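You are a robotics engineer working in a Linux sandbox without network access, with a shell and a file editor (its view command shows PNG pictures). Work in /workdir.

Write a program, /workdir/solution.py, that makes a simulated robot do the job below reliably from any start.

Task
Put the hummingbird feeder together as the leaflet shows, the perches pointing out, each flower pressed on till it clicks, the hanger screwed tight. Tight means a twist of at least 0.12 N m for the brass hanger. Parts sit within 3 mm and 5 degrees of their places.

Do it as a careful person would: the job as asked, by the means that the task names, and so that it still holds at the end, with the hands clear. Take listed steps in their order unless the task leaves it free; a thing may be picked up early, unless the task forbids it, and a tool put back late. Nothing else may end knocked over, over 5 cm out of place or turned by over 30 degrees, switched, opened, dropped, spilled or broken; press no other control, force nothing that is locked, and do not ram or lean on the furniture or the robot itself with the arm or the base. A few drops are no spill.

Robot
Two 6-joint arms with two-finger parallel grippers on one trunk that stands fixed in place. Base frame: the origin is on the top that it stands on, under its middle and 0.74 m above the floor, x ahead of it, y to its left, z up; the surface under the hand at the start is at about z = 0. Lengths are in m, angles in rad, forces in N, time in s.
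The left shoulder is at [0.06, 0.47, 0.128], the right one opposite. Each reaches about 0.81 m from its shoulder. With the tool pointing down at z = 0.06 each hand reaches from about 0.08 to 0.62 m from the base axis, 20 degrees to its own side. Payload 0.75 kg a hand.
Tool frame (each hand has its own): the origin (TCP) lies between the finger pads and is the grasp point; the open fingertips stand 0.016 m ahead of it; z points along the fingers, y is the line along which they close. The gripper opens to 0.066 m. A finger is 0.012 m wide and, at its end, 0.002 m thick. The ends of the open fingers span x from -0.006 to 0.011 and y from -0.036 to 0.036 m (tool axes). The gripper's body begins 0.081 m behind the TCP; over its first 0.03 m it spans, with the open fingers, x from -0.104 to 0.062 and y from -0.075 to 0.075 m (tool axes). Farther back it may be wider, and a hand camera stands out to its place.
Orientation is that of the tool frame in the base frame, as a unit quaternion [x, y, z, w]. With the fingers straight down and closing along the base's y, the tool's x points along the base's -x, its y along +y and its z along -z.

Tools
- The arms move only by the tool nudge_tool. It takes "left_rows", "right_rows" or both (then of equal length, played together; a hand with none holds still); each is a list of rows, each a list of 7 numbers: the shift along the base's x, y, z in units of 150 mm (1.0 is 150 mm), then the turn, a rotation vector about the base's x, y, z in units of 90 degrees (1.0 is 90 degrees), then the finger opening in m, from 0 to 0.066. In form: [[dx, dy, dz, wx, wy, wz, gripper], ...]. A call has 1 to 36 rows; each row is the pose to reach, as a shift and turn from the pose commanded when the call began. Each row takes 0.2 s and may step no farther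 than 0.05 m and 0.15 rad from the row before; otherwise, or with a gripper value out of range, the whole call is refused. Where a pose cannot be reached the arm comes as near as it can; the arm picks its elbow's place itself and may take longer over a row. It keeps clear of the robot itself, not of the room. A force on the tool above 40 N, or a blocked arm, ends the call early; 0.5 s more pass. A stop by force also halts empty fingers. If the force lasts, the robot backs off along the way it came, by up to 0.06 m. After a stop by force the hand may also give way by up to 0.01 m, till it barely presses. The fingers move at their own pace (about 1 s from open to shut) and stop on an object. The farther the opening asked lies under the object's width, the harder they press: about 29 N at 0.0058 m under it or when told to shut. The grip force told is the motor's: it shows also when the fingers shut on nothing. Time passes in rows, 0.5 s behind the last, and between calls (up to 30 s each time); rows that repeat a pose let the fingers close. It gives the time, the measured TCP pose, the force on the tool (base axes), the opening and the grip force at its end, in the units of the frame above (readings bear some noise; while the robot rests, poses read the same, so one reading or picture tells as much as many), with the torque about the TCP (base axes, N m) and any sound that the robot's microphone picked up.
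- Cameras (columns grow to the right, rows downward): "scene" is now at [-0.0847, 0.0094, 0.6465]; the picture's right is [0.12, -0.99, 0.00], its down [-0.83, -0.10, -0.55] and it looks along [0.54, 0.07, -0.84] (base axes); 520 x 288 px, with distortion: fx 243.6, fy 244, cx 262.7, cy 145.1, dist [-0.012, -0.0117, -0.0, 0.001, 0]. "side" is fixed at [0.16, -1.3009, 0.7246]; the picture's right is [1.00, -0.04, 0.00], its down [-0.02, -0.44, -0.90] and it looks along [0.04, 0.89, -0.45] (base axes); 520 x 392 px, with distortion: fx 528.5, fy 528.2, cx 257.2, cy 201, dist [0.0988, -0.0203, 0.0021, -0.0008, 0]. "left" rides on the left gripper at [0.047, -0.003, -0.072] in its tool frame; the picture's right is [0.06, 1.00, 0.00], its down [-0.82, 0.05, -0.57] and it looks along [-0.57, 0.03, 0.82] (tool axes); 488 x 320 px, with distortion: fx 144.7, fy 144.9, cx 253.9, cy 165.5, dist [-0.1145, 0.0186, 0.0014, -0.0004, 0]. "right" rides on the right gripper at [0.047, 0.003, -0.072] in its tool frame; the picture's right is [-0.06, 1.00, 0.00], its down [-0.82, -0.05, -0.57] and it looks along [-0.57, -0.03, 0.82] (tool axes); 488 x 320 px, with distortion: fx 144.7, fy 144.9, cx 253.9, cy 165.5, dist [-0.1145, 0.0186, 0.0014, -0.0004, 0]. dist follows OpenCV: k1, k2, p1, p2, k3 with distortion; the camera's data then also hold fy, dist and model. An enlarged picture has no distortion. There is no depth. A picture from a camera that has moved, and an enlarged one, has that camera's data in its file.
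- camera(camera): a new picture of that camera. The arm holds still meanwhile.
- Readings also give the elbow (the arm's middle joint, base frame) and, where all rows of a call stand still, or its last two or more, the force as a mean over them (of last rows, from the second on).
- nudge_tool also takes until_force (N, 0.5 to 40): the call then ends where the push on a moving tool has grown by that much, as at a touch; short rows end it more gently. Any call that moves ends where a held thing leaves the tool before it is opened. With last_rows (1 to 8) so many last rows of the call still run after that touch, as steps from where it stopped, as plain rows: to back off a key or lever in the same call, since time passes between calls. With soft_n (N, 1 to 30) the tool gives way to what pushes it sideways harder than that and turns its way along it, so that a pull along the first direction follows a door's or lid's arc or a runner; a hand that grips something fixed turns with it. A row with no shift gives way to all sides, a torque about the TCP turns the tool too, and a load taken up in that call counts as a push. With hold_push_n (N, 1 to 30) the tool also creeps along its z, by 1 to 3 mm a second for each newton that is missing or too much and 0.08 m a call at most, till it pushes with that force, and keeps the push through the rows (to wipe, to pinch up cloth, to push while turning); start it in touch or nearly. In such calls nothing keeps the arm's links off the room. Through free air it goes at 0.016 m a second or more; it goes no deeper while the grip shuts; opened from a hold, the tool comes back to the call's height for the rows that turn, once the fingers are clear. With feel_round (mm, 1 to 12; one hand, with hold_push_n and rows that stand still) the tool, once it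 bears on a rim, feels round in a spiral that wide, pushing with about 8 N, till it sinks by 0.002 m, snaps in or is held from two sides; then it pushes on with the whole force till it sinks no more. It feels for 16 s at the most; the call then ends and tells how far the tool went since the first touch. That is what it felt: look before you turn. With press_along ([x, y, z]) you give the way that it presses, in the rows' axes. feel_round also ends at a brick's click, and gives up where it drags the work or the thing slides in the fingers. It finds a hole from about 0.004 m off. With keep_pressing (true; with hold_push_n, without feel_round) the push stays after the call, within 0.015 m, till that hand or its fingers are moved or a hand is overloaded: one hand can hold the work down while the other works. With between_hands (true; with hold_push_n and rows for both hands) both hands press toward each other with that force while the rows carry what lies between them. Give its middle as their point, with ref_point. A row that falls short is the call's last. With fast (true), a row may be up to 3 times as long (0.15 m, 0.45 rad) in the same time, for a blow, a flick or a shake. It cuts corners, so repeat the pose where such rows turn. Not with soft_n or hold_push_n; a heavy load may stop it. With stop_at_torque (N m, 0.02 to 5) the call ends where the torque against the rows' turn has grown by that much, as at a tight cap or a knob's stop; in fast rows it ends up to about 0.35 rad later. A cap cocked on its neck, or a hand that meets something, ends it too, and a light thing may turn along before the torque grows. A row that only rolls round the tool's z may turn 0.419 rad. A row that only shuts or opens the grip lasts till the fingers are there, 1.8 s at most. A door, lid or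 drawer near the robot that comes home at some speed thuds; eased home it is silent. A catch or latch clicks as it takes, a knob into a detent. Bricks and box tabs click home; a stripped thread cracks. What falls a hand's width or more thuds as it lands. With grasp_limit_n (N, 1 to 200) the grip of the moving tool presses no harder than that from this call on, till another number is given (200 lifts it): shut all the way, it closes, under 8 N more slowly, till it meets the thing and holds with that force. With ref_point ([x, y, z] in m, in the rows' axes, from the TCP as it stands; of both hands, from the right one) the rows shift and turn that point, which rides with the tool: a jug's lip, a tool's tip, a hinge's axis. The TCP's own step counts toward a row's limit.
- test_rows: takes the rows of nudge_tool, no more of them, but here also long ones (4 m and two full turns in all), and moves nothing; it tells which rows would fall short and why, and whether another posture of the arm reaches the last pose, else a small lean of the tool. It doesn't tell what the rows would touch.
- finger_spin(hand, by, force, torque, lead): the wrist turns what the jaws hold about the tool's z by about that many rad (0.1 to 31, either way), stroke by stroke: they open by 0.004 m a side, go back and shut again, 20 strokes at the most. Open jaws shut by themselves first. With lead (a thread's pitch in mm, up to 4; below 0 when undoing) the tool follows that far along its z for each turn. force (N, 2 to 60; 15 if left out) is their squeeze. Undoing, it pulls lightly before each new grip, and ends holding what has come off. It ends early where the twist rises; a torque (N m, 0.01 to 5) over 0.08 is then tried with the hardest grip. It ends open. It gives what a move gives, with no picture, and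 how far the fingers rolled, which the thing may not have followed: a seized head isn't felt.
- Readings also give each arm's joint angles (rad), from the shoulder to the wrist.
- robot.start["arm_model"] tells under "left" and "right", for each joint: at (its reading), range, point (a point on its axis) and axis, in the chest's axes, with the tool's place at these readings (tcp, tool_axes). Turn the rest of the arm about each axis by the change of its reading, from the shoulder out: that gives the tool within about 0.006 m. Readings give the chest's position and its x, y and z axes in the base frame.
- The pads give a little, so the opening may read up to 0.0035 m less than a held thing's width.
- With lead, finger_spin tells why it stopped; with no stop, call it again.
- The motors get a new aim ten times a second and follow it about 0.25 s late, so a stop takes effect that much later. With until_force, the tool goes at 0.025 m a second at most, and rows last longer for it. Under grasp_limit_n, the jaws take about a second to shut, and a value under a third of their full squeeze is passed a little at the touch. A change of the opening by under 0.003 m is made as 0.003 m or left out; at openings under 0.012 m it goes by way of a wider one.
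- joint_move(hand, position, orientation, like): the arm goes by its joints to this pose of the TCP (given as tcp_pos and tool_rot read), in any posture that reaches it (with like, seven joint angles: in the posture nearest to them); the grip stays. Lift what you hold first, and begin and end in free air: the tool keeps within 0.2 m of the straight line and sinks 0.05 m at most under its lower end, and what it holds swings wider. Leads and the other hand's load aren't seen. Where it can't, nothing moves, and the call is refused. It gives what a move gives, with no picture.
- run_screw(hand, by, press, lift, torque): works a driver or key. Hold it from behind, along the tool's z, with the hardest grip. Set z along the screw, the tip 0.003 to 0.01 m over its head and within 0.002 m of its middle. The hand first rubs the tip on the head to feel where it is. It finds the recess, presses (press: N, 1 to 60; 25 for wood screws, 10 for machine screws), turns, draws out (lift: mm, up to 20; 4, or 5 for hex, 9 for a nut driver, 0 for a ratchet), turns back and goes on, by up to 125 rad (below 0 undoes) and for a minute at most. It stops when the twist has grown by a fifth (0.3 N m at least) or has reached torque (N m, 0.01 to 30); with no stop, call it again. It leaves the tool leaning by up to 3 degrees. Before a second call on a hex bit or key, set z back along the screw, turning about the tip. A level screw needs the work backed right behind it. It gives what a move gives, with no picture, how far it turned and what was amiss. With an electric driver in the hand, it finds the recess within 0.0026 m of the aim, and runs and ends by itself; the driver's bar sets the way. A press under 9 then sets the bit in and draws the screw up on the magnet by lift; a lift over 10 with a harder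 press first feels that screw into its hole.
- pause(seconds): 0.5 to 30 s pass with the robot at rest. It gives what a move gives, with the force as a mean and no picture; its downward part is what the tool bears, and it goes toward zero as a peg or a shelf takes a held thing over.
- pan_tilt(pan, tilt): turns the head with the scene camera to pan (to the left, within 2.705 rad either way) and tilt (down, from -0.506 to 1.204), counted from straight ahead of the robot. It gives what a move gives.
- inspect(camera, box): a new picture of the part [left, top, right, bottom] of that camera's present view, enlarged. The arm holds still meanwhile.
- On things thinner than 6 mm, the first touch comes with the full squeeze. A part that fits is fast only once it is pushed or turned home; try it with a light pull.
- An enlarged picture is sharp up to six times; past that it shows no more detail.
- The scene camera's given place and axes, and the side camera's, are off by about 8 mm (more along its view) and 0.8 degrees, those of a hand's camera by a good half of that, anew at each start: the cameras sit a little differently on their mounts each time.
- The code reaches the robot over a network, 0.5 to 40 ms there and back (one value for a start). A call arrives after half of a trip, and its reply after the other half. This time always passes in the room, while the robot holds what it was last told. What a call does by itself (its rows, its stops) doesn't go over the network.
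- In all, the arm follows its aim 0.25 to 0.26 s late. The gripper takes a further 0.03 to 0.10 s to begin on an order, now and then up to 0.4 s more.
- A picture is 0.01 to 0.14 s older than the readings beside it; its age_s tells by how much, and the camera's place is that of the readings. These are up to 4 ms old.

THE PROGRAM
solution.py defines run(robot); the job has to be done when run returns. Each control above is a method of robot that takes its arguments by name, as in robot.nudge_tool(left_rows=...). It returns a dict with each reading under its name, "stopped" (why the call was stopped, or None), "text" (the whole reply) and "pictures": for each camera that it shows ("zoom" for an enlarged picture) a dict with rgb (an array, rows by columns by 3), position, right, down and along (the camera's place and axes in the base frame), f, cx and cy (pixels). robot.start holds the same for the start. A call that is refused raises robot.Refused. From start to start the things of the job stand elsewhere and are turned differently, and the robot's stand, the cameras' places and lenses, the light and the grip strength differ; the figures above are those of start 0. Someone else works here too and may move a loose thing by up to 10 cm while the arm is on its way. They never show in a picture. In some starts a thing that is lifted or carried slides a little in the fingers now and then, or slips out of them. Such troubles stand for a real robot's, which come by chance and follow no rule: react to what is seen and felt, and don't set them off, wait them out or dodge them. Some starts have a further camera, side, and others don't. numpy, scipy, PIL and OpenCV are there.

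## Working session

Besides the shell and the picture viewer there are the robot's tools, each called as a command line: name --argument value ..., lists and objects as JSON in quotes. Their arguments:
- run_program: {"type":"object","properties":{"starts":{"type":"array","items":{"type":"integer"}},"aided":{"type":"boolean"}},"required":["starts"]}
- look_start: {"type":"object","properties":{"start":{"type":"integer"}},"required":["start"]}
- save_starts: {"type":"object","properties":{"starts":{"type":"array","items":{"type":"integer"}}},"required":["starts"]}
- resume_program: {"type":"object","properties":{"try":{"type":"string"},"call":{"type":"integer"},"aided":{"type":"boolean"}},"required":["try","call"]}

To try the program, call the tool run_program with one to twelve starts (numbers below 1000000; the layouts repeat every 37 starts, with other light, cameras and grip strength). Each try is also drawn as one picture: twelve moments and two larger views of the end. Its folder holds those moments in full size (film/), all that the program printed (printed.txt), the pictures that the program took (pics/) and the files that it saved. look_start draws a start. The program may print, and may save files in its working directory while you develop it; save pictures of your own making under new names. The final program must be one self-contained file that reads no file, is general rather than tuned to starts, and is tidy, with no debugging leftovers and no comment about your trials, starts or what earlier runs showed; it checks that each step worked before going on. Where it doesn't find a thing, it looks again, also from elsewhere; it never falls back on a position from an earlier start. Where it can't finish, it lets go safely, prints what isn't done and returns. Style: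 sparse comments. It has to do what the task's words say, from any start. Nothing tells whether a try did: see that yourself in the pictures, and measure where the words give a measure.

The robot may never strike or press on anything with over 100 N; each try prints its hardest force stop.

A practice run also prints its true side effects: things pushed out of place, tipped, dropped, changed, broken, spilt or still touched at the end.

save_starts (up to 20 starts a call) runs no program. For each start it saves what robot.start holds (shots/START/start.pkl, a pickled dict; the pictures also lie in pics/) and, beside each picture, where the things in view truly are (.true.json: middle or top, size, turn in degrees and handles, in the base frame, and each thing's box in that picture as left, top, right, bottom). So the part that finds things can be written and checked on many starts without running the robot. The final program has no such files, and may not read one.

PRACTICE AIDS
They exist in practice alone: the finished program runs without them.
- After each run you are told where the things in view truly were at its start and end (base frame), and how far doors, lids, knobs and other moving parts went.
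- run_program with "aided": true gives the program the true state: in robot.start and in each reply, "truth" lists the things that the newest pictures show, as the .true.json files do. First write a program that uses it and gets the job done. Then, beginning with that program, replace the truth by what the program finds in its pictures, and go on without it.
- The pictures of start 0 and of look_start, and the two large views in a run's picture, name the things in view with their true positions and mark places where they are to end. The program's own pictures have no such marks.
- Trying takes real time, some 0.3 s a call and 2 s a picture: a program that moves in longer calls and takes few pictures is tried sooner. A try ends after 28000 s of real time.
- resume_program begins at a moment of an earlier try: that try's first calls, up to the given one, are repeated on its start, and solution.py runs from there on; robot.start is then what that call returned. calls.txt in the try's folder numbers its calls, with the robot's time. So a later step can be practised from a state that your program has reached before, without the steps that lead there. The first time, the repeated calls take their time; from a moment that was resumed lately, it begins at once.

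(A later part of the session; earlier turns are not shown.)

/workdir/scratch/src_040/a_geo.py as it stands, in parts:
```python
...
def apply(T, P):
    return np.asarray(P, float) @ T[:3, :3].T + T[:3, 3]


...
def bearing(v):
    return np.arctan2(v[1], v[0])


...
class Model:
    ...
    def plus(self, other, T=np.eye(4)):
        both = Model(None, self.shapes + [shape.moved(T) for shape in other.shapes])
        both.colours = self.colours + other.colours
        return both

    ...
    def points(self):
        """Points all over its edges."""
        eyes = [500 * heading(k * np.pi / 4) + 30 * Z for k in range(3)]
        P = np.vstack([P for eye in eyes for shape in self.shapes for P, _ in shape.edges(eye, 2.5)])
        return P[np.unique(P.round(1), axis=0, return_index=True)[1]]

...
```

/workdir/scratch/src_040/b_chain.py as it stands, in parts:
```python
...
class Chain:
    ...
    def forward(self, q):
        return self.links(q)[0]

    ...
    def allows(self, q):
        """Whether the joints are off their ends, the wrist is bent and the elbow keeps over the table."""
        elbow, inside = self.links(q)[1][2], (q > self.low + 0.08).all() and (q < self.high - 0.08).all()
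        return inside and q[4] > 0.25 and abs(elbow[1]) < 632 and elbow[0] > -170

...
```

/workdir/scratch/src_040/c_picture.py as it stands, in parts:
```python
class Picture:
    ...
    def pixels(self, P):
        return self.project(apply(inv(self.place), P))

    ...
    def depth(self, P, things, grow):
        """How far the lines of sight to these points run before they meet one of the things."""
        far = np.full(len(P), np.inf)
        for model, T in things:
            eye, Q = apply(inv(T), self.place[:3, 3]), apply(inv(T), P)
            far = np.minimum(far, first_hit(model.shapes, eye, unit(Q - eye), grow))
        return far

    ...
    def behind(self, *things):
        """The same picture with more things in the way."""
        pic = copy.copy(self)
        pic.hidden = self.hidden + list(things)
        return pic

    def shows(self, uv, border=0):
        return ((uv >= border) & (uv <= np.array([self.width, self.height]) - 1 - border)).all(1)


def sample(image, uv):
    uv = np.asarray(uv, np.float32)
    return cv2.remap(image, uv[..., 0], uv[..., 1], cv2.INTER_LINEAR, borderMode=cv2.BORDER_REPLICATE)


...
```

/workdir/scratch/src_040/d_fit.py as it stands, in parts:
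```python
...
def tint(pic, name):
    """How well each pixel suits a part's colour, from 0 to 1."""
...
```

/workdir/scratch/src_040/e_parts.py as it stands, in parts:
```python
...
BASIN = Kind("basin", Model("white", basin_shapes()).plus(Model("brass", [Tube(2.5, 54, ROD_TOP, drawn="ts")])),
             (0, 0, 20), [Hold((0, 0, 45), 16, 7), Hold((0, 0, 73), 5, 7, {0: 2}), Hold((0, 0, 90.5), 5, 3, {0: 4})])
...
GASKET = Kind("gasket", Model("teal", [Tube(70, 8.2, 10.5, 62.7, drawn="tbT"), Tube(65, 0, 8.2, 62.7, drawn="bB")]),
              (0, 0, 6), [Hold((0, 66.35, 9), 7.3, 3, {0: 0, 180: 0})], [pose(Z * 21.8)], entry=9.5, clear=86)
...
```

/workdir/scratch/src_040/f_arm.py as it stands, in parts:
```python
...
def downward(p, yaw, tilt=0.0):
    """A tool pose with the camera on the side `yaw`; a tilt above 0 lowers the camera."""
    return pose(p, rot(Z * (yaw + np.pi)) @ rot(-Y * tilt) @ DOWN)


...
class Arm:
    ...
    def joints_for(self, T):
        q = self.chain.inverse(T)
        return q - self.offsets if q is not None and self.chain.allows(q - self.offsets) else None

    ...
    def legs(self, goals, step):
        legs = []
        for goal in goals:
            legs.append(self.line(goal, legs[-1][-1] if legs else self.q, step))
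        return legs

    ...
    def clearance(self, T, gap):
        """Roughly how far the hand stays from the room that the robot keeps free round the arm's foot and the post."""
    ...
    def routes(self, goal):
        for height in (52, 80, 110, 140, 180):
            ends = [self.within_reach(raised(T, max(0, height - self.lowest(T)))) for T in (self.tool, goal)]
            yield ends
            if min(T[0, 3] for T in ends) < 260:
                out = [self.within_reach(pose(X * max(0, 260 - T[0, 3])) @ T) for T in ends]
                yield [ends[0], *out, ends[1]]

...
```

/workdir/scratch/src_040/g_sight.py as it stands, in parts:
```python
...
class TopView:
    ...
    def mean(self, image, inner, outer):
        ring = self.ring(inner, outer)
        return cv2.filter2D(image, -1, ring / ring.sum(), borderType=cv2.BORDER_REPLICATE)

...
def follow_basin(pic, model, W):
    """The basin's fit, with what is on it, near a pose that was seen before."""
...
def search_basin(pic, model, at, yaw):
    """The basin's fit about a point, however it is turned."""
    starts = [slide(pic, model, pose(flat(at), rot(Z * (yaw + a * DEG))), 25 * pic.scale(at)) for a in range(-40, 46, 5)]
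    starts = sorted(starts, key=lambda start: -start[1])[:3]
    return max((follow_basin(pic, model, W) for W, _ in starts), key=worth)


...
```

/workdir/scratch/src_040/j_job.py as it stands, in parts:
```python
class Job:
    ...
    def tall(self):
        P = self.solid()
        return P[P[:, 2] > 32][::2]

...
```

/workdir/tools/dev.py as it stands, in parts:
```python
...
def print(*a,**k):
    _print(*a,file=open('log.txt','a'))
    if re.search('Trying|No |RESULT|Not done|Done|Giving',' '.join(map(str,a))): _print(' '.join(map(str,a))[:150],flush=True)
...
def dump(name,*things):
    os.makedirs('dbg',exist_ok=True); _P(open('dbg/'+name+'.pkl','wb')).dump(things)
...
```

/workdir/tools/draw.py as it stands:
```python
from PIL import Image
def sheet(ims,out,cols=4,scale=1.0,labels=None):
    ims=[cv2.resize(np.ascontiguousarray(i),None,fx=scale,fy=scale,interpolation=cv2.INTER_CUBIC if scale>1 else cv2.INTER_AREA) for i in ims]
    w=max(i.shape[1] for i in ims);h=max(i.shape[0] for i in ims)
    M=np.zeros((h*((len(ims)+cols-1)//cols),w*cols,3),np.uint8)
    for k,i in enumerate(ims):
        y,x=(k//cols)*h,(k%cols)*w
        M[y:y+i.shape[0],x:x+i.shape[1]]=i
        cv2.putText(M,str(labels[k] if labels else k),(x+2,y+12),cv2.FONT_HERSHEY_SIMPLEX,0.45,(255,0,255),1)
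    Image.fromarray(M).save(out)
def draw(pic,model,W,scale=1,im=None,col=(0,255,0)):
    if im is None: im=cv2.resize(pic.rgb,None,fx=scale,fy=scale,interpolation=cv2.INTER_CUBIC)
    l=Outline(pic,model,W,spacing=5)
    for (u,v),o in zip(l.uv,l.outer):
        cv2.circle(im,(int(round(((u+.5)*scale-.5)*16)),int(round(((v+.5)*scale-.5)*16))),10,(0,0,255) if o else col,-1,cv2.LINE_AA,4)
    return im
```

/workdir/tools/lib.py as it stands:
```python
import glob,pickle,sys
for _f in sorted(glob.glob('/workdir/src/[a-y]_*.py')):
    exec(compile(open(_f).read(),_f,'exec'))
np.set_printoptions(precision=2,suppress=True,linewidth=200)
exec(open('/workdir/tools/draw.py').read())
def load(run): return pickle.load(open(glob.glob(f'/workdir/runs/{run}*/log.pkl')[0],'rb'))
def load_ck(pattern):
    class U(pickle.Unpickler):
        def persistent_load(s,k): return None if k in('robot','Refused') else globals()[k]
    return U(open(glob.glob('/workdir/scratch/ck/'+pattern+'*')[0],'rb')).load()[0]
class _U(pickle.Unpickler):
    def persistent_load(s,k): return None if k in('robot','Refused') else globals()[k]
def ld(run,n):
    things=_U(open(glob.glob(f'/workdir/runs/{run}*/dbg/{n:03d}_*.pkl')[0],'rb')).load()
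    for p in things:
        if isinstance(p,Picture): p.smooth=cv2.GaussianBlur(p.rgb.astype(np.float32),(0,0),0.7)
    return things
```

View /workdir/scratch/a.png

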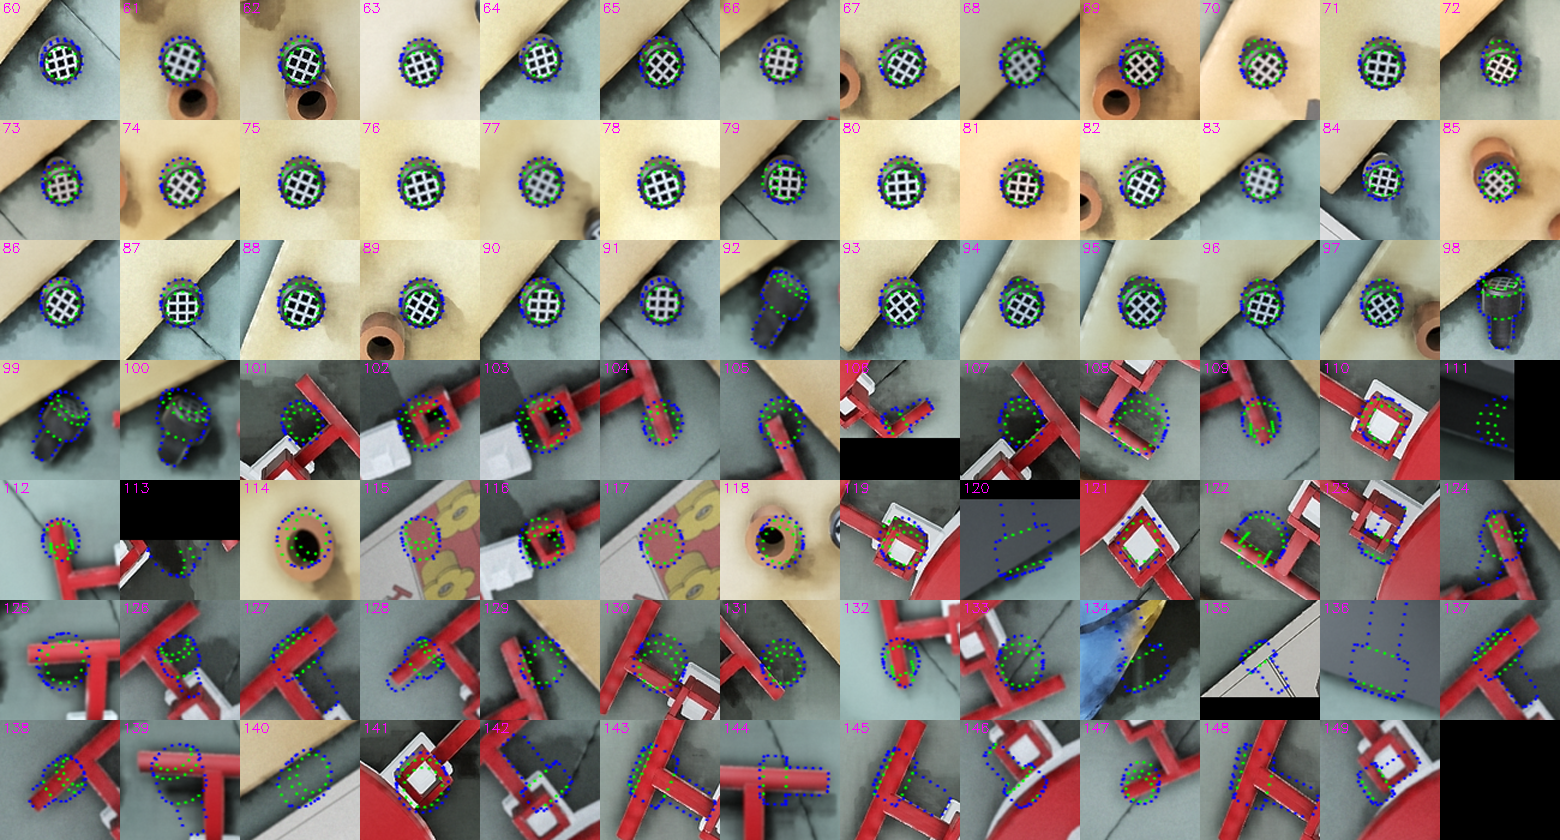

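```bash
cd /workdir && sed -n 99,234p src/a_geo.py; cat > scratch/t4.py <<'E'
exec(open('/workdir/tools/lib.py').read())
import multiprocessing as mp,os,time
cv2.setNumThreads(1)
def presence(pic, kind, W):
    P = apply(W, kind.points[::1 + len(kind.points) // 400])
    seen = (pic.depth(P, [(kind.model, W)], -0.8) < pic.depth(P, pic.hidden, 1.5)) & pic.shows(pic.pixels(P), 2)
    return (sample(tint(pic, kind.colour), pic.pixels(P[seen])[None]).mean() if seen.sum()>5 else 1), seen.mean()
def one(f):
    pic,basin,placed,at=_U(open(f,'rb')).load()
    if not placed: return []
    pic.smooth=cv2.GaussianBlur(pic.rgb.astype(np.float32),(0,0),0.7)
    model=BASIN.model
    for kind,goal in placed: model=model if kind is GASKET else model.plus(kind.model,goal)
    fit=follow_basin(pic.behind(*[(k.model,basin@g) for k,g in placed if k is GASKET]),model,basin) if at is None else search_basin(pic,model,at,bearing(basin[:,0]))
    if fit.score<0.6: return []
    out=[]; t=time.process_time()
    for i,(kind,goal) in enumerate(placed):
        rest=[(BASIN.model,fit.W)]+[(k.model,fit.W@g) for j,(k,g) in enumerate(placed) if j!=i]
        out.append((f.split('/')[3][1:],int(os.path.basename(f)[:3]),at is not None,kind.name,i,*presence(pic.behind(*rest),kind,fit.W@goal)))
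    return [o+(time.process_time()-t,) for o in out]
fs=sorted(f for r in('039_start1[0-4]','040') for f in glob.glob(f'/workdir/runs/{r}*/dbg/*_feeder.pkl'))
print(len(fs))
with mp.Pool(2) as P: R=sum(P.map(one,fs,4),[])
pickle.dump(R,open('scratch/t4.pkl','wb'))
E
time python3 scratch/t4.py
```

```text
class Tube:
    """A cylinder about the z of its frame, hollow if inner is given."""

    def __init__(self, outer, z0, z1, inner=0.0, at=(0, 0, 0), R=None, solid=True, drawn="tbs"):
        self.outer, self.inner, self.z0, self.z1 = outer, inner, z0, z1
        self.T, self.solid, self.drawn = pose(at, R), solid, drawn
        self.back = inv(self.T)
        self.middle, self.size = apply(self.T, Z * (z0 + z1) / 2), np.hypot(outer, (z1 - z0) / 2)

    def moved(self, T):
        T = T @ self.T
        return Tube(self.outer, self.z0, self.z1, self.inner, T[:3, 3], T[:3, :3], self.solid, self.drawn)

    def hit(self, eye, dirs, grow=0.0):
        o, d = apply(self.back, eye), dirs @ self.T[:3, :3]
        a = np.maximum(d[:, 0] ** 2 + d[:, 1] ** 2, 1e-12)
        mid = -(d[:, :2] @ o[:2]) / a
        near = o[0] ** 2 + o[1] ** 2 - a * mid ** 2

        def span(r):
            half = np.sqrt(np.maximum(r * r - near, 0) / a)
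            return mid - half, mid + half

        dz = np.where(np.abs(d[:, 2]) < 1e-9, 1e-9, d[:, 2])
        s0, s1 = (self.z0 - grow - o[2]) / dz, (self.z1 + grow - o[2]) / dz
        t0, t1 = span(self.outer + grow)
        t0, t1 = np.maximum(t0, np.minimum(s0, s1)), np.minimum(t1, np.maximum(s0, s1))
        if self.inner:
            h0, h1 = span(self.inner - grow)
            t0 = np.where((t0 >= h0) & (t0 < h1), h1, t0)
        return np.where((t0 < t1) & (t1 > 0), t0, np.inf)

    def distance(self, P):
        Q = apply(self.back, P)
        r = np.hypot(Q[:, 0], Q[:, 1])
        a = np.maximum(r - self.outer, self.inner - r) if self.inner else r - self.outer
        b = np.maximum(Q[:, 2] - self.z1, self.z0 - Q[:, 2])
        return np.hypot(np.maximum(a, 0), np.maximum(b, 0)) + np.minimum(np.maximum(a, b), 0)

    def edges(self, eye, step):
        o, out = apply(self.back, eye), []
        circles = dict(t=(self.outer, self.z1), b=(self.outer, self.z0),
                       T=(self.inner, self.z1), B=(self.inner, self.z0))
        for key, (r, z) in circles.items():
            if key in self.drawn:
                n = max(8, int(2 * np.pi * r / step))
                c, s = np.cos(np.arange(n) * 2 * np.pi / n), np.sin(np.arange(n) * 2 * np.pi / n)
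                out.append((np.column_stack([r * c, r * s, np.full(n, z)]), np.column_stack([-s, c, 0 * c])))
        far = np.hypot(o[0], o[1])
        if "s" in self.drawn and far > self.outer:
            for side in (-1, 1):
                p = self.outer * heading(bearing(o) + side * np.arccos(self.outer / far))
                out.append(along(p + Z * self.z0, p + Z * self.z1, step))
        return [(apply(self.T, P), D @ self.T[:3, :3].T) for P, D in out]


class Block:
    """The convex hull of some corners."""

    def __init__(self, corners, solid=True, lines=None):
        self.corners, self.solid = np.array(corners, float), solid
        self.middle = self.corners.mean(0)
        self.size = norm(self.corners - self.middle).max()
        hull = ConvexHull(self.corners)
        self.planes = hull.equations[np.unique(hull.equations.round(5), axis=0, return_index=True)[1]]
        on = np.abs(self.corners @ self.planes[:, :3].T + self.planes[:, 3]) < 1e-3
        self.lines = lines if lines is not None else [
            (i, j) for i in range(len(on)) for j in range(i) if (on[i] & on[j]).sum() > 1]

    def moved(self, T):
        return Block(apply(T, self.corners), self.solid, self.lines)

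    def hit(self, eye, dirs, grow=0.0):
        slope = dirs @ self.planes[:, :3].T
        slope = np.where(np.abs(slope) < 1e-9, 1e-9, slope)
        t = (np.reshape(grow, (-1, 1)) - (self.planes[:, :3] @ eye + self.planes[:, 3])) / slope
        t0, t1 = np.where(slope < 0, t, -np.inf).max(1), np.where(slope > 0, t, np.inf).min(1)
        return np.where((t0 < t1) & (t1 > 0), t0, np.inf)

    def distance(self, P):
        return (P @ self.planes[:, :3].T + self.planes[:, 3]).max(1)

    def edges(self, eye, step):
        return [along(self.corners[i], self.corners[j], step) for i, j in self.lines]


def box(xs, ys, zs, T=np.eye(4), **options):
    return Block(apply(T, [(x, y, z) for x in xs for y in ys for z in zs]), **options)


def first_hit(shapes, eye, dirs, grow=0.0):
    t = np.full(len(dirs), np.inf)
    for shape in shapes:
        if shape.solid:
            to = shape.middle - eye
            near = to @ to - (dirs @ to) ** 2 < (shape.size + 2 * grow) ** 2
            if near.any():
                t[near] = np.minimum(t[near], shape.hit(eye, dirs[near], grow))
    return t


class Model:
    """Shapes, each with the name of its colour."""

    def __init__(self, colour, shapes):
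        self.shapes, self.colours = list(shapes), [colour] * len(shapes)

    def plus(self, other, T=np.eye(4)):
        both = Model(None, self.shapes + [shape.moved(T) for shape in other.shapes])
        both.colours = self.colours + other.colours
        return both

    def distance(self, P):
        """The least distance of these points from the model, below 0 if one is inside."""
        return min(shape.distance(P).min(initial=1e3) for shape in self.shapes if shape.solid)

    def points(self):
        """Points all over its edges."""
        eyes = [500 * heading(k * np.pi / 4) + 30 * Z for k in range(3)]
        P = np.vstack([P for eye in eyes for shape in self.shapes for P, _ in shape.edges(eye, 2.5)])
        return P[np.unique(P.round(1), axis=0, return_index=True)[1]]

    def edges(self, eye, step, gap):
        """Visible edge points, their directions, the side of the background (0: neither) and their shapes."""
        found = [(P, D, np.full(len(P), k)) for k, shape in enumerate(self.shapes) for P, D in shape.edges(eye, step)]
        P, D, owner = (np.concatenate(v) for v in zip(*found))
        far, dirs = norm(P - eye), unit(P - eye)
        solid = np.array([shape.solid for shape in self.shapes])[owner]
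        seen = norm(np.cross(dirs, D)) > 0.12
        for k, shape in enumerate(self.shapes):
            if shape.solid:
                seen &= shape.hit(eye, dirs, np.where((owner == k) | ~solid, -0.03, 0.03)) > far
        P, D = P[seen], D[seen]
        side = unit(np.cross(D, P - eye)) * gap
        free = np.isinf(first_hit(self.shapes, eye, unit(np.vstack([P + side, P - side]) - eye))).reshape(2, -1)
        return P, D, free[0].astype(int) - free[1], owner[seen]
746
real	2m27.028s
user	4m44.173s
sys	0m4.463s
```

```bash
cd /workdir && python3 - <<'E'
import pickle,numpy as np,collections
R=pickle.load(open('scratch/t4.pkl','rb'))
print('time',np.mean([r[-1] for r in R]))
for scene in (True,False):
  for k in ['perch','gasket','cover','bee guard','flower','ant moat','hanger']:
    v=np.array([r[5:7] for r in R if r[3]==k and r[2]==scene])
    if len(v):
        ok=v[v[:,1]>0.15]
        print(scene,k,len(v),len(ok),'seen',np.percentile(v[:,1],[10,50,90]).round(2),'pres',np.percentile(ok[:,0],[0,1,3,10,50,90]).round(2) if len(ok) else '')
for k,th in (('perch',.7),('gasket',.6),('cover',.8),('flower',.7),('ant moat',.7),('bee guard',.2)):
    print(k,[(r[0][:2]+r[0][-2:],r[1],'S' if r[2] else 'h',r[4],round(float(r[5]),2),round(float(r[6]),2)) for r in R if r[3]==k and r[6]>0.15 and r[5]<th][:70])
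E
```

```text
time 0.025517127037265115
True perch 474 474 seen [0.43 0.5  0.66] pres [0.37 0.56 0.94 0.98 0.99 1.  ]
True gasket 92 10 seen [0.   0.   0.15] pres [0.85 0.86 0.86 0.86 0.92 0.96]
True cover 78 70 seen [0.15 0.28 0.33] pres [0.98 0.99 1.   1.   1.   1.  ]
True bee guard 258 72 seen [0.   0.   0.45] pres [0.38 0.43 0.45 0.47 0.55 0.67]
True flower 186 186 seen [0.63 0.71 0.74] pres [0.73 0.76 0.78 0.8  0.84 0.88]
True ant moat 17 17 seen [0.24 0.41 0.43] pres [0.   0.   0.   0.   0.96 0.99]
True hanger 3 3 seen [0.45 0.51 0.54] pres [0.54 0.54 0.55 0.57 0.69 0.71]
False perch 1757 904 seen [0.   0.17 0.43] pres [0.21 0.61 0.91 0.96 1.   1.  ]
False gasket 351 0 seen [0. 0. 0.] pres 
False cover 334 278 seen [0.11 0.27 0.39] pres [0.8  0.94 0.97 0.99 1.   1.  ]
False bee guard 1089 259 seen [0.  0.  0.5] pres [0.33 0.34 0.39 0.44 0.59 0.82]
False flower 721 519 seen [0.   0.63 0.7 ] pres [0.   0.14 0.29 0.59 0.83 0.87]
False ant moat 122 28 seen [0.03 0.07 0.25] pres [0.   0.   0.   0.   0.95 1.  ]
False hanger 46 0 seen [0.   0.   0.07] pres 
perch [('3910', 191, 'S', 3, 0.58, 0.41), ('4018', 105, 'S', 1, 0.37, 0.49), ('4018', 111, 'h', 1, 0.4, 0.35), ('4018', 112, 'h', 1, 0.6, 0.28), ('4018', 114, 'S', 1, 0.42, 0.47), ('4018', 118, 'h', 1, 0.39, 0.43), ('4018', 122, 'h', 1, 0.51, 0.19), ('4018', 124, 'S', 1, 0.41, 0.46), ('4018', 161, 'S', 1, 0.43, 0.46), ('4046', 161, 'S', 3, 0.49, 0.45), ('4046', 172, 'h', 3, 0.56, 0.35), ('4046', 180, 'h', 3, 0.43, 0.36), ('4046', 181, 'h', 3, 0.37, 0.36), ('4046', 182, 'h', 3, 0.34, 0.35), ('4046', 187, 'h', 1, 0.38, 0.4), ('4047', 66, 'h', 2, 0.21, 0.38), ('4047', 72, 'S', 2, 0.63, 0.66)]
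gasket []
cover []
flower [('3910', 148, 'h', 10, 0.47, 0.73), ('3910', 149, 'h', 10, 0.69, 0.67), ('3911', 185, 'h', 9, 0.7, 0.64), ('3911', 187, 'h', 10, 0.31, 0.62), ('3912', 160, 'h', 11, 0.64, 0.57), ('3912', 161, 'h', 10, 0.54, 0.52), ('3912', 161, 'h', 11, 0.6, 0.68), ('3912', 170, 'h', 13, 0.55, 0.68), ('3913', 187, 'h', 10, 0.49, 0.7), ('3913', 188, 'h', 10, 0.47, 0.66), ('3913', 223, 'h', 10, 0.67, 0.65), ('3913', 223, 'h', 12, 0.69, 0.28), ('3913', 240, 'h', 10, 0.29, 0.71), ('3913', 240, 'h', 11, 0.57, 0.19), ('3913', 242, 'h', 8, 0.61, 0.21), ('3913', 258, 'h', 7, 0.15, 0.73), ('3913', 269, 'h', 6, 0.65, 0.21), ('3914', 127, 'h', 10, 0.57, 0.7), ('3914', 147, 'h', 10, 0.62, 0.69), ('3914', 147, 'h', 12, 0.51, 0.71), ('3914', 148, 'h', 10, 0.29, 0.56), ('3914', 148, 'h', 12, 0.53, 0.73), ('3914', 157, 'h', 10, 0.69, 0.69), ('3914', 169, 'h', 10, 0.54, 0.67), ('3914', 170, 'h', 10, 0.58, 0.68), ('3914', 177, 'h', 11, 0.57, 0.17), ('3914', 177, 'h', 13, 0.48, 0.18), ('3914', 178, 'h', 11, 0.65, 0.26), ('3914', 178, 'h', 13, 0.54, 0.16), ('3914', 179, 'h', 13, 0.67, 0.27), ('3914', 180, 'h', 11, 0.55, 0.2), ('3914', 180, 'h', 13, 0.7, 0.26), ('3914', 181, 'h', 11, 0.59, 0.15), ('3914', 181, 'h', 13, 0.68, 0.21), ('3914', 183, 'h', 11, 0.17, 0.56), ('3914', 185, 'h', 8, 0.63, 0.56), ('4017', 169, 'h', 10, 0.32, 0.51), ('4017', 170, 'h', 10, 0.3, 0.52), ('4017', 199, 'h', 12, 0.64, 0.16), ('4017', 199, 'h', 13, 0.65, 0.22), ('4017', 202, 'h', 10, 0.53, 0.69), ('4017', 206, 'h', 9, 0.26, 0.59), ('4019', 143, 'h', 10, 0.22, 0.68), ('4019', 144, 'h', 10, 0.43, 0.7), ('4019', 155, 'h', 10, 0.17, 0.71), ('4019', 156, 'h', 10, 0.04, 0.47), ('4019', 163, 'h', 10, 0.44, 0.68), ('4019', 164, 'h', 10, 0.7, 0.68), ('4019', 176, 'h', 10, 0.32, 0.62), ('4019', 177, 'h', 10, 0.49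, 0.67), ('4019', 184, 'h', 10, 0.15, 0.69), ('4019', 188, 'h', 10, 0.1, 0.59), ('4019', 189, 'h', 10, 0.09, 0.58), ('4019', 193, 'h', 9, 0.14, 0.57), ('4037', 173, 'h', 11, 0.56, 0.7), ('4046', 155, 'h', 10, 0.62, 0.69), ('4046', 156, 'h', 10, 0.45, 0.58), ('4046', 159, 'h', 10, 0.22, 0.69), ('4046', 159, 'h', 11, 0.0, 0.55), ('4046', 183, 'h', 10, 0.57, 0.66), ('4046', 187, 'h', 9, 0.42, 0.56), ('4046', 203, 'h', 7, 0.64, 0.75), ('4046', 210, 'h', 7, 0.53, 0.58), ('4049', 131, 'h', 11, 0.58, 0.68), ('4049', 144, 'h', 10, 0.61, 0.72), ('4049', 178, 'h', 10, 0.3, 0.47), ('4049', 182, 'h', 10, 0.57, 0.7), ('4049', 183, 'h', 10, 0.62, 0.69), ('4049', 185, 'h', 9, 0.51, 0.67), ('4049', 185, 'h', 11, 0.55, 0.16)]
ant moat [('3913', 238, 'S', 14, 0.52, 0.31), ('4019', 193, 'h', 12, 0.6, 0.18), ('4046', 157, 'S', 14, 0.0, 0.43), ('4046', 159, 'h', 14, 0.68, 0.32), ('4046', 160, 'h', 14, 0.0, 0.29), ('4046', 161, 'S', 14, 0.0, 0.41), ('4046', 171, 'h', 14, 0.0, 0.26), ('4046', 187, 'h', 12, 0.0, 0.16), ('4046', 193, 'h', 10, 0.0, 0.23), ('4046', 195, 'S', 10, 0.0, 0.19), ('4050', 171, 'S', 14, 0.0, 0.42), ('4050', 174, 'h', 14, 0.0, 0.29), ('4050', 175, 'S', 14, 0.0, 0.45), ('4050', 181, 'h', 14, 0.0, 0.25), ('4050', 201, 'h', 10, 0.0, 0.18)]
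bee guard []
```

```bash
cd /workdir && cat > scratch/t5.py <<'E'
exec(open('/workdir/tools/lib.py').read())
job=load_ck('595.6'); arm=job.arms[1]
pic=ld('040_start18',206)[0]; arm.q=pic.q; arm.gap=arm.opening=66
print(arm.q,arm.tool,arm.clearance(arm.tool,66),arm.chain.allows(arm.q),arm.joints_for(arm.tool))
goal=downward([270,-560,200],np.pi); tall=job.tall()
least=min(8, *(arm.clearance(T, 66) - 2 for T in (arm.tool, goal)))
for stops in arm.routes(goal):
    try: legs=arm.legs(stops+[goal],40)
    except Trouble as e: print(e); continue
    across = np.array(sum(legs[1:-1], legs[0][-1:]))
    poses = [arm.chain.forward(q + arm.offsets) for q in across]
    print([int(arm.chain.allows(q)) for q in across],min(map(arm.lowest,poses)),[round(arm.clearance(T,66)) for T in poses],least)
    print(across[:3])
E
python3 scratch/t5.py
```

```text
[ 1.88 -0.75  2.54 -0.03  1.47  0.02] [[   0.31   -0.95    0.02   23.63]
 [  -0.95   -0.31   -0.08 -362.65]
 [   0.08    0.01   -1.    123.35]
 [   0.      0.      0.      1.  ]] 30.45120085311399 True [ 1.88 -0.75  2.54 -0.03  1.47  0.02]
[1, 0, 0, 0, 0, 0, 1, 1, 1, 1, 1, 1, 1, 1, 1, 1, 1] 107.74353071859741 [30, 23, 19, 13, 5, 0, 0, 5, 15, 28, 44, 62, 80, 97, 115, 133, 153] 8
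[[ 1.88 -0.75  2.54 -0.03  1.47  0.02]
 [ 1.77 -0.83  2.55 -0.02  1.53  0.02]
 [ 1.62 -0.9   2.56 -0.03  1.59 -0.01]]
[1, 0, 1, 1, 1, 1, 1, 1, 1, 1, 1, 1, 1, 1, 1, 1, 1, 1, 1, 1, 1, 1, 1, 1] 107.70083015545347 [30, 18, 14, 21, 36, 59, 86, 85, 85, 85, 86, 88, 91, 94, 98, 103, 108, 114, 121, 128, 136, 144, 153, 153] 8
[[ 1.88 -0.75  2.54 -0.03  1.47  0.02]
 [ 1.57 -0.78  2.55 -0.05  1.48 -0.29]
 [ 1.25 -0.76  2.54 -0.07  1.46 -0.6 ]]
[1, 0, 0, 0, 0, 0, 1, 1, 1, 1, 1, 1, 1, 1, 1, 1, 1] 107.74353071859741 [30, 23, 19, 13, 5, 0, 0, 5, 15, 28, 44, 62, 80, 97, 115, 133, 153] 8
[[ 1.88 -0.75  2.54 -0.03  1.47  0.02]
 [ 1.77 -0.83  2.55 -0.02  1.53  0.02]
 [ 1.62 -0.9   2.56 -0.03  1.59 -0.01]]
[1, 0, 1, 1, 1, 1, 1, 1, 1, 1, 1, 1, 1, 1, 1, 1, 1, 1, 1, 1, 1, 1, 1, 1] 107.70083015545347 [30, 18, 14, 21, 36, 59, 86, 85, 85, 85, 86, 88, 91, 94, 98, 103, 108, 114, 121, 128, 136, 144, 153, 153] 8
[[ 1.88 -0.75  2.54 -0.03  1.47  0.02]
 [ 1.57 -0.78  2.55 -0.05  1.48 -0.29]
 [ 1.25 -0.76  2.54 -0.07  1.46 -0.6 ]]
[1, 0, 0, 0, 0, 0, 1, 1, 1, 1, 1, 1, 1, 1, 1, 1, 1] 109.99818440783193 [32, 25, 20, 14, 6, 1, 1, 6, 16, 29, 44, 62, 81, 98, 115, 134, 153] 8
[[ 1.88 -0.75  2.53 -0.03  1.48  0.02]
 [ 1.77 -0.83  2.55 -0.02  1.54  0.02]
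 [ 1.62 -0.9   2.56 -0.03  1.6  -0.01]]
[1, 0, 1, 1, 1, 1, 1, 1, 1, 1, 1, 1, 1, 1, 1, 1, 1, 1, 1, 1, 1, 1, 1, 1] 109.95474886830533 [32, 20, 16, 23, 38, 60, 87, 86, 86, 86, 87, 89, 91, 95, 99, 103, 108, 114, 121, 128, 136, 144, 153, 153] 8
[[ 1.88 -0.75  2.53 -0.03  1.48  0.02]
 [ 1.57 -0.79  2.54 -0.05  1.49 -0.29]
 [ 1.25 -0.76  2.53 -0.07  1.47 -0.6 ]]
[1, 0, 0, 0, 0, 0, 1, 1, 1, 1, 1, 1, 1, 1, 1, 1, 1] 139.99941360985144 [54, 46, 36, 27, 19, 15, 15, 19, 26, 38, 51, 67, 85, 102, 118, 135, 153] 8
[[ 1.88 -0.77  2.44 -0.03  1.59  0.02]
 [ 1.77 -0.84  2.46 -0.03  1.64  0.02]
 [ 1.62 -0.91  2.47 -0.03  1.69 -0.01]]
[1, 0, 1, 1, 1, 1, 1, 1, 1, 1, 1, 1, 1, 1, 1, 1, 1, 1, 1, 1, 1, 1, 1, 1] 139.94641104826968 [54, 43, 38, 46, 59, 79, 104, 103, 102, 101, 101, 102, 104, 106, 109, 112, 116, 121, 126, 132, 138, 145, 153, 153] 8
[[ 1.88 -0.77  2.44 -0.03  1.59  0.02]
 [ 1.57 -0.8   2.45 -0.05  1.6  -0.3 ]
 [ 1.25 -0.78  2.44 -0.07  1.58 -0.61]]
[1, 0, 0, 0, 0, 0, 1, 1, 1, 1, 1, 1, 1, 1, 1, 1, 1] 179.99996013826504 [79, 67, 58, 49, 42, 37, 36, 37, 42, 51, 62, 75, 90, 107, 121, 137, 153] 8
[[ 1.88 -0.77  2.3  -0.03  1.73  0.02]
 [ 1.77 -0.84  2.33 -0.02  1.77  0.02]
 [ 1.62 -0.9   2.35 -0.03  1.8  -0.01]]
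[1, 0, 1, 1, 1, 1, 1, 1, 1, 1, 1, 1, 1, 1, 1, 1, 1, 1, 1, 1, 1, 1, 1, 1] 179.93547633817658 [79, 66, 62, 69, 86, 108, 131, 128, 125, 123, 122, 121, 121, 122, 123, 124, 127, 129, 133, 137, 142, 147, 153, 153] 8
[[ 1.88 -0.77  2.3  -0.03  1.73  0.02]
 [ 1.57 -0.8   2.32 -0.05  1.74 -0.3 ]
 [ 1.25 -0.78  2.31 -0.07  1.71 -0.61]]
```

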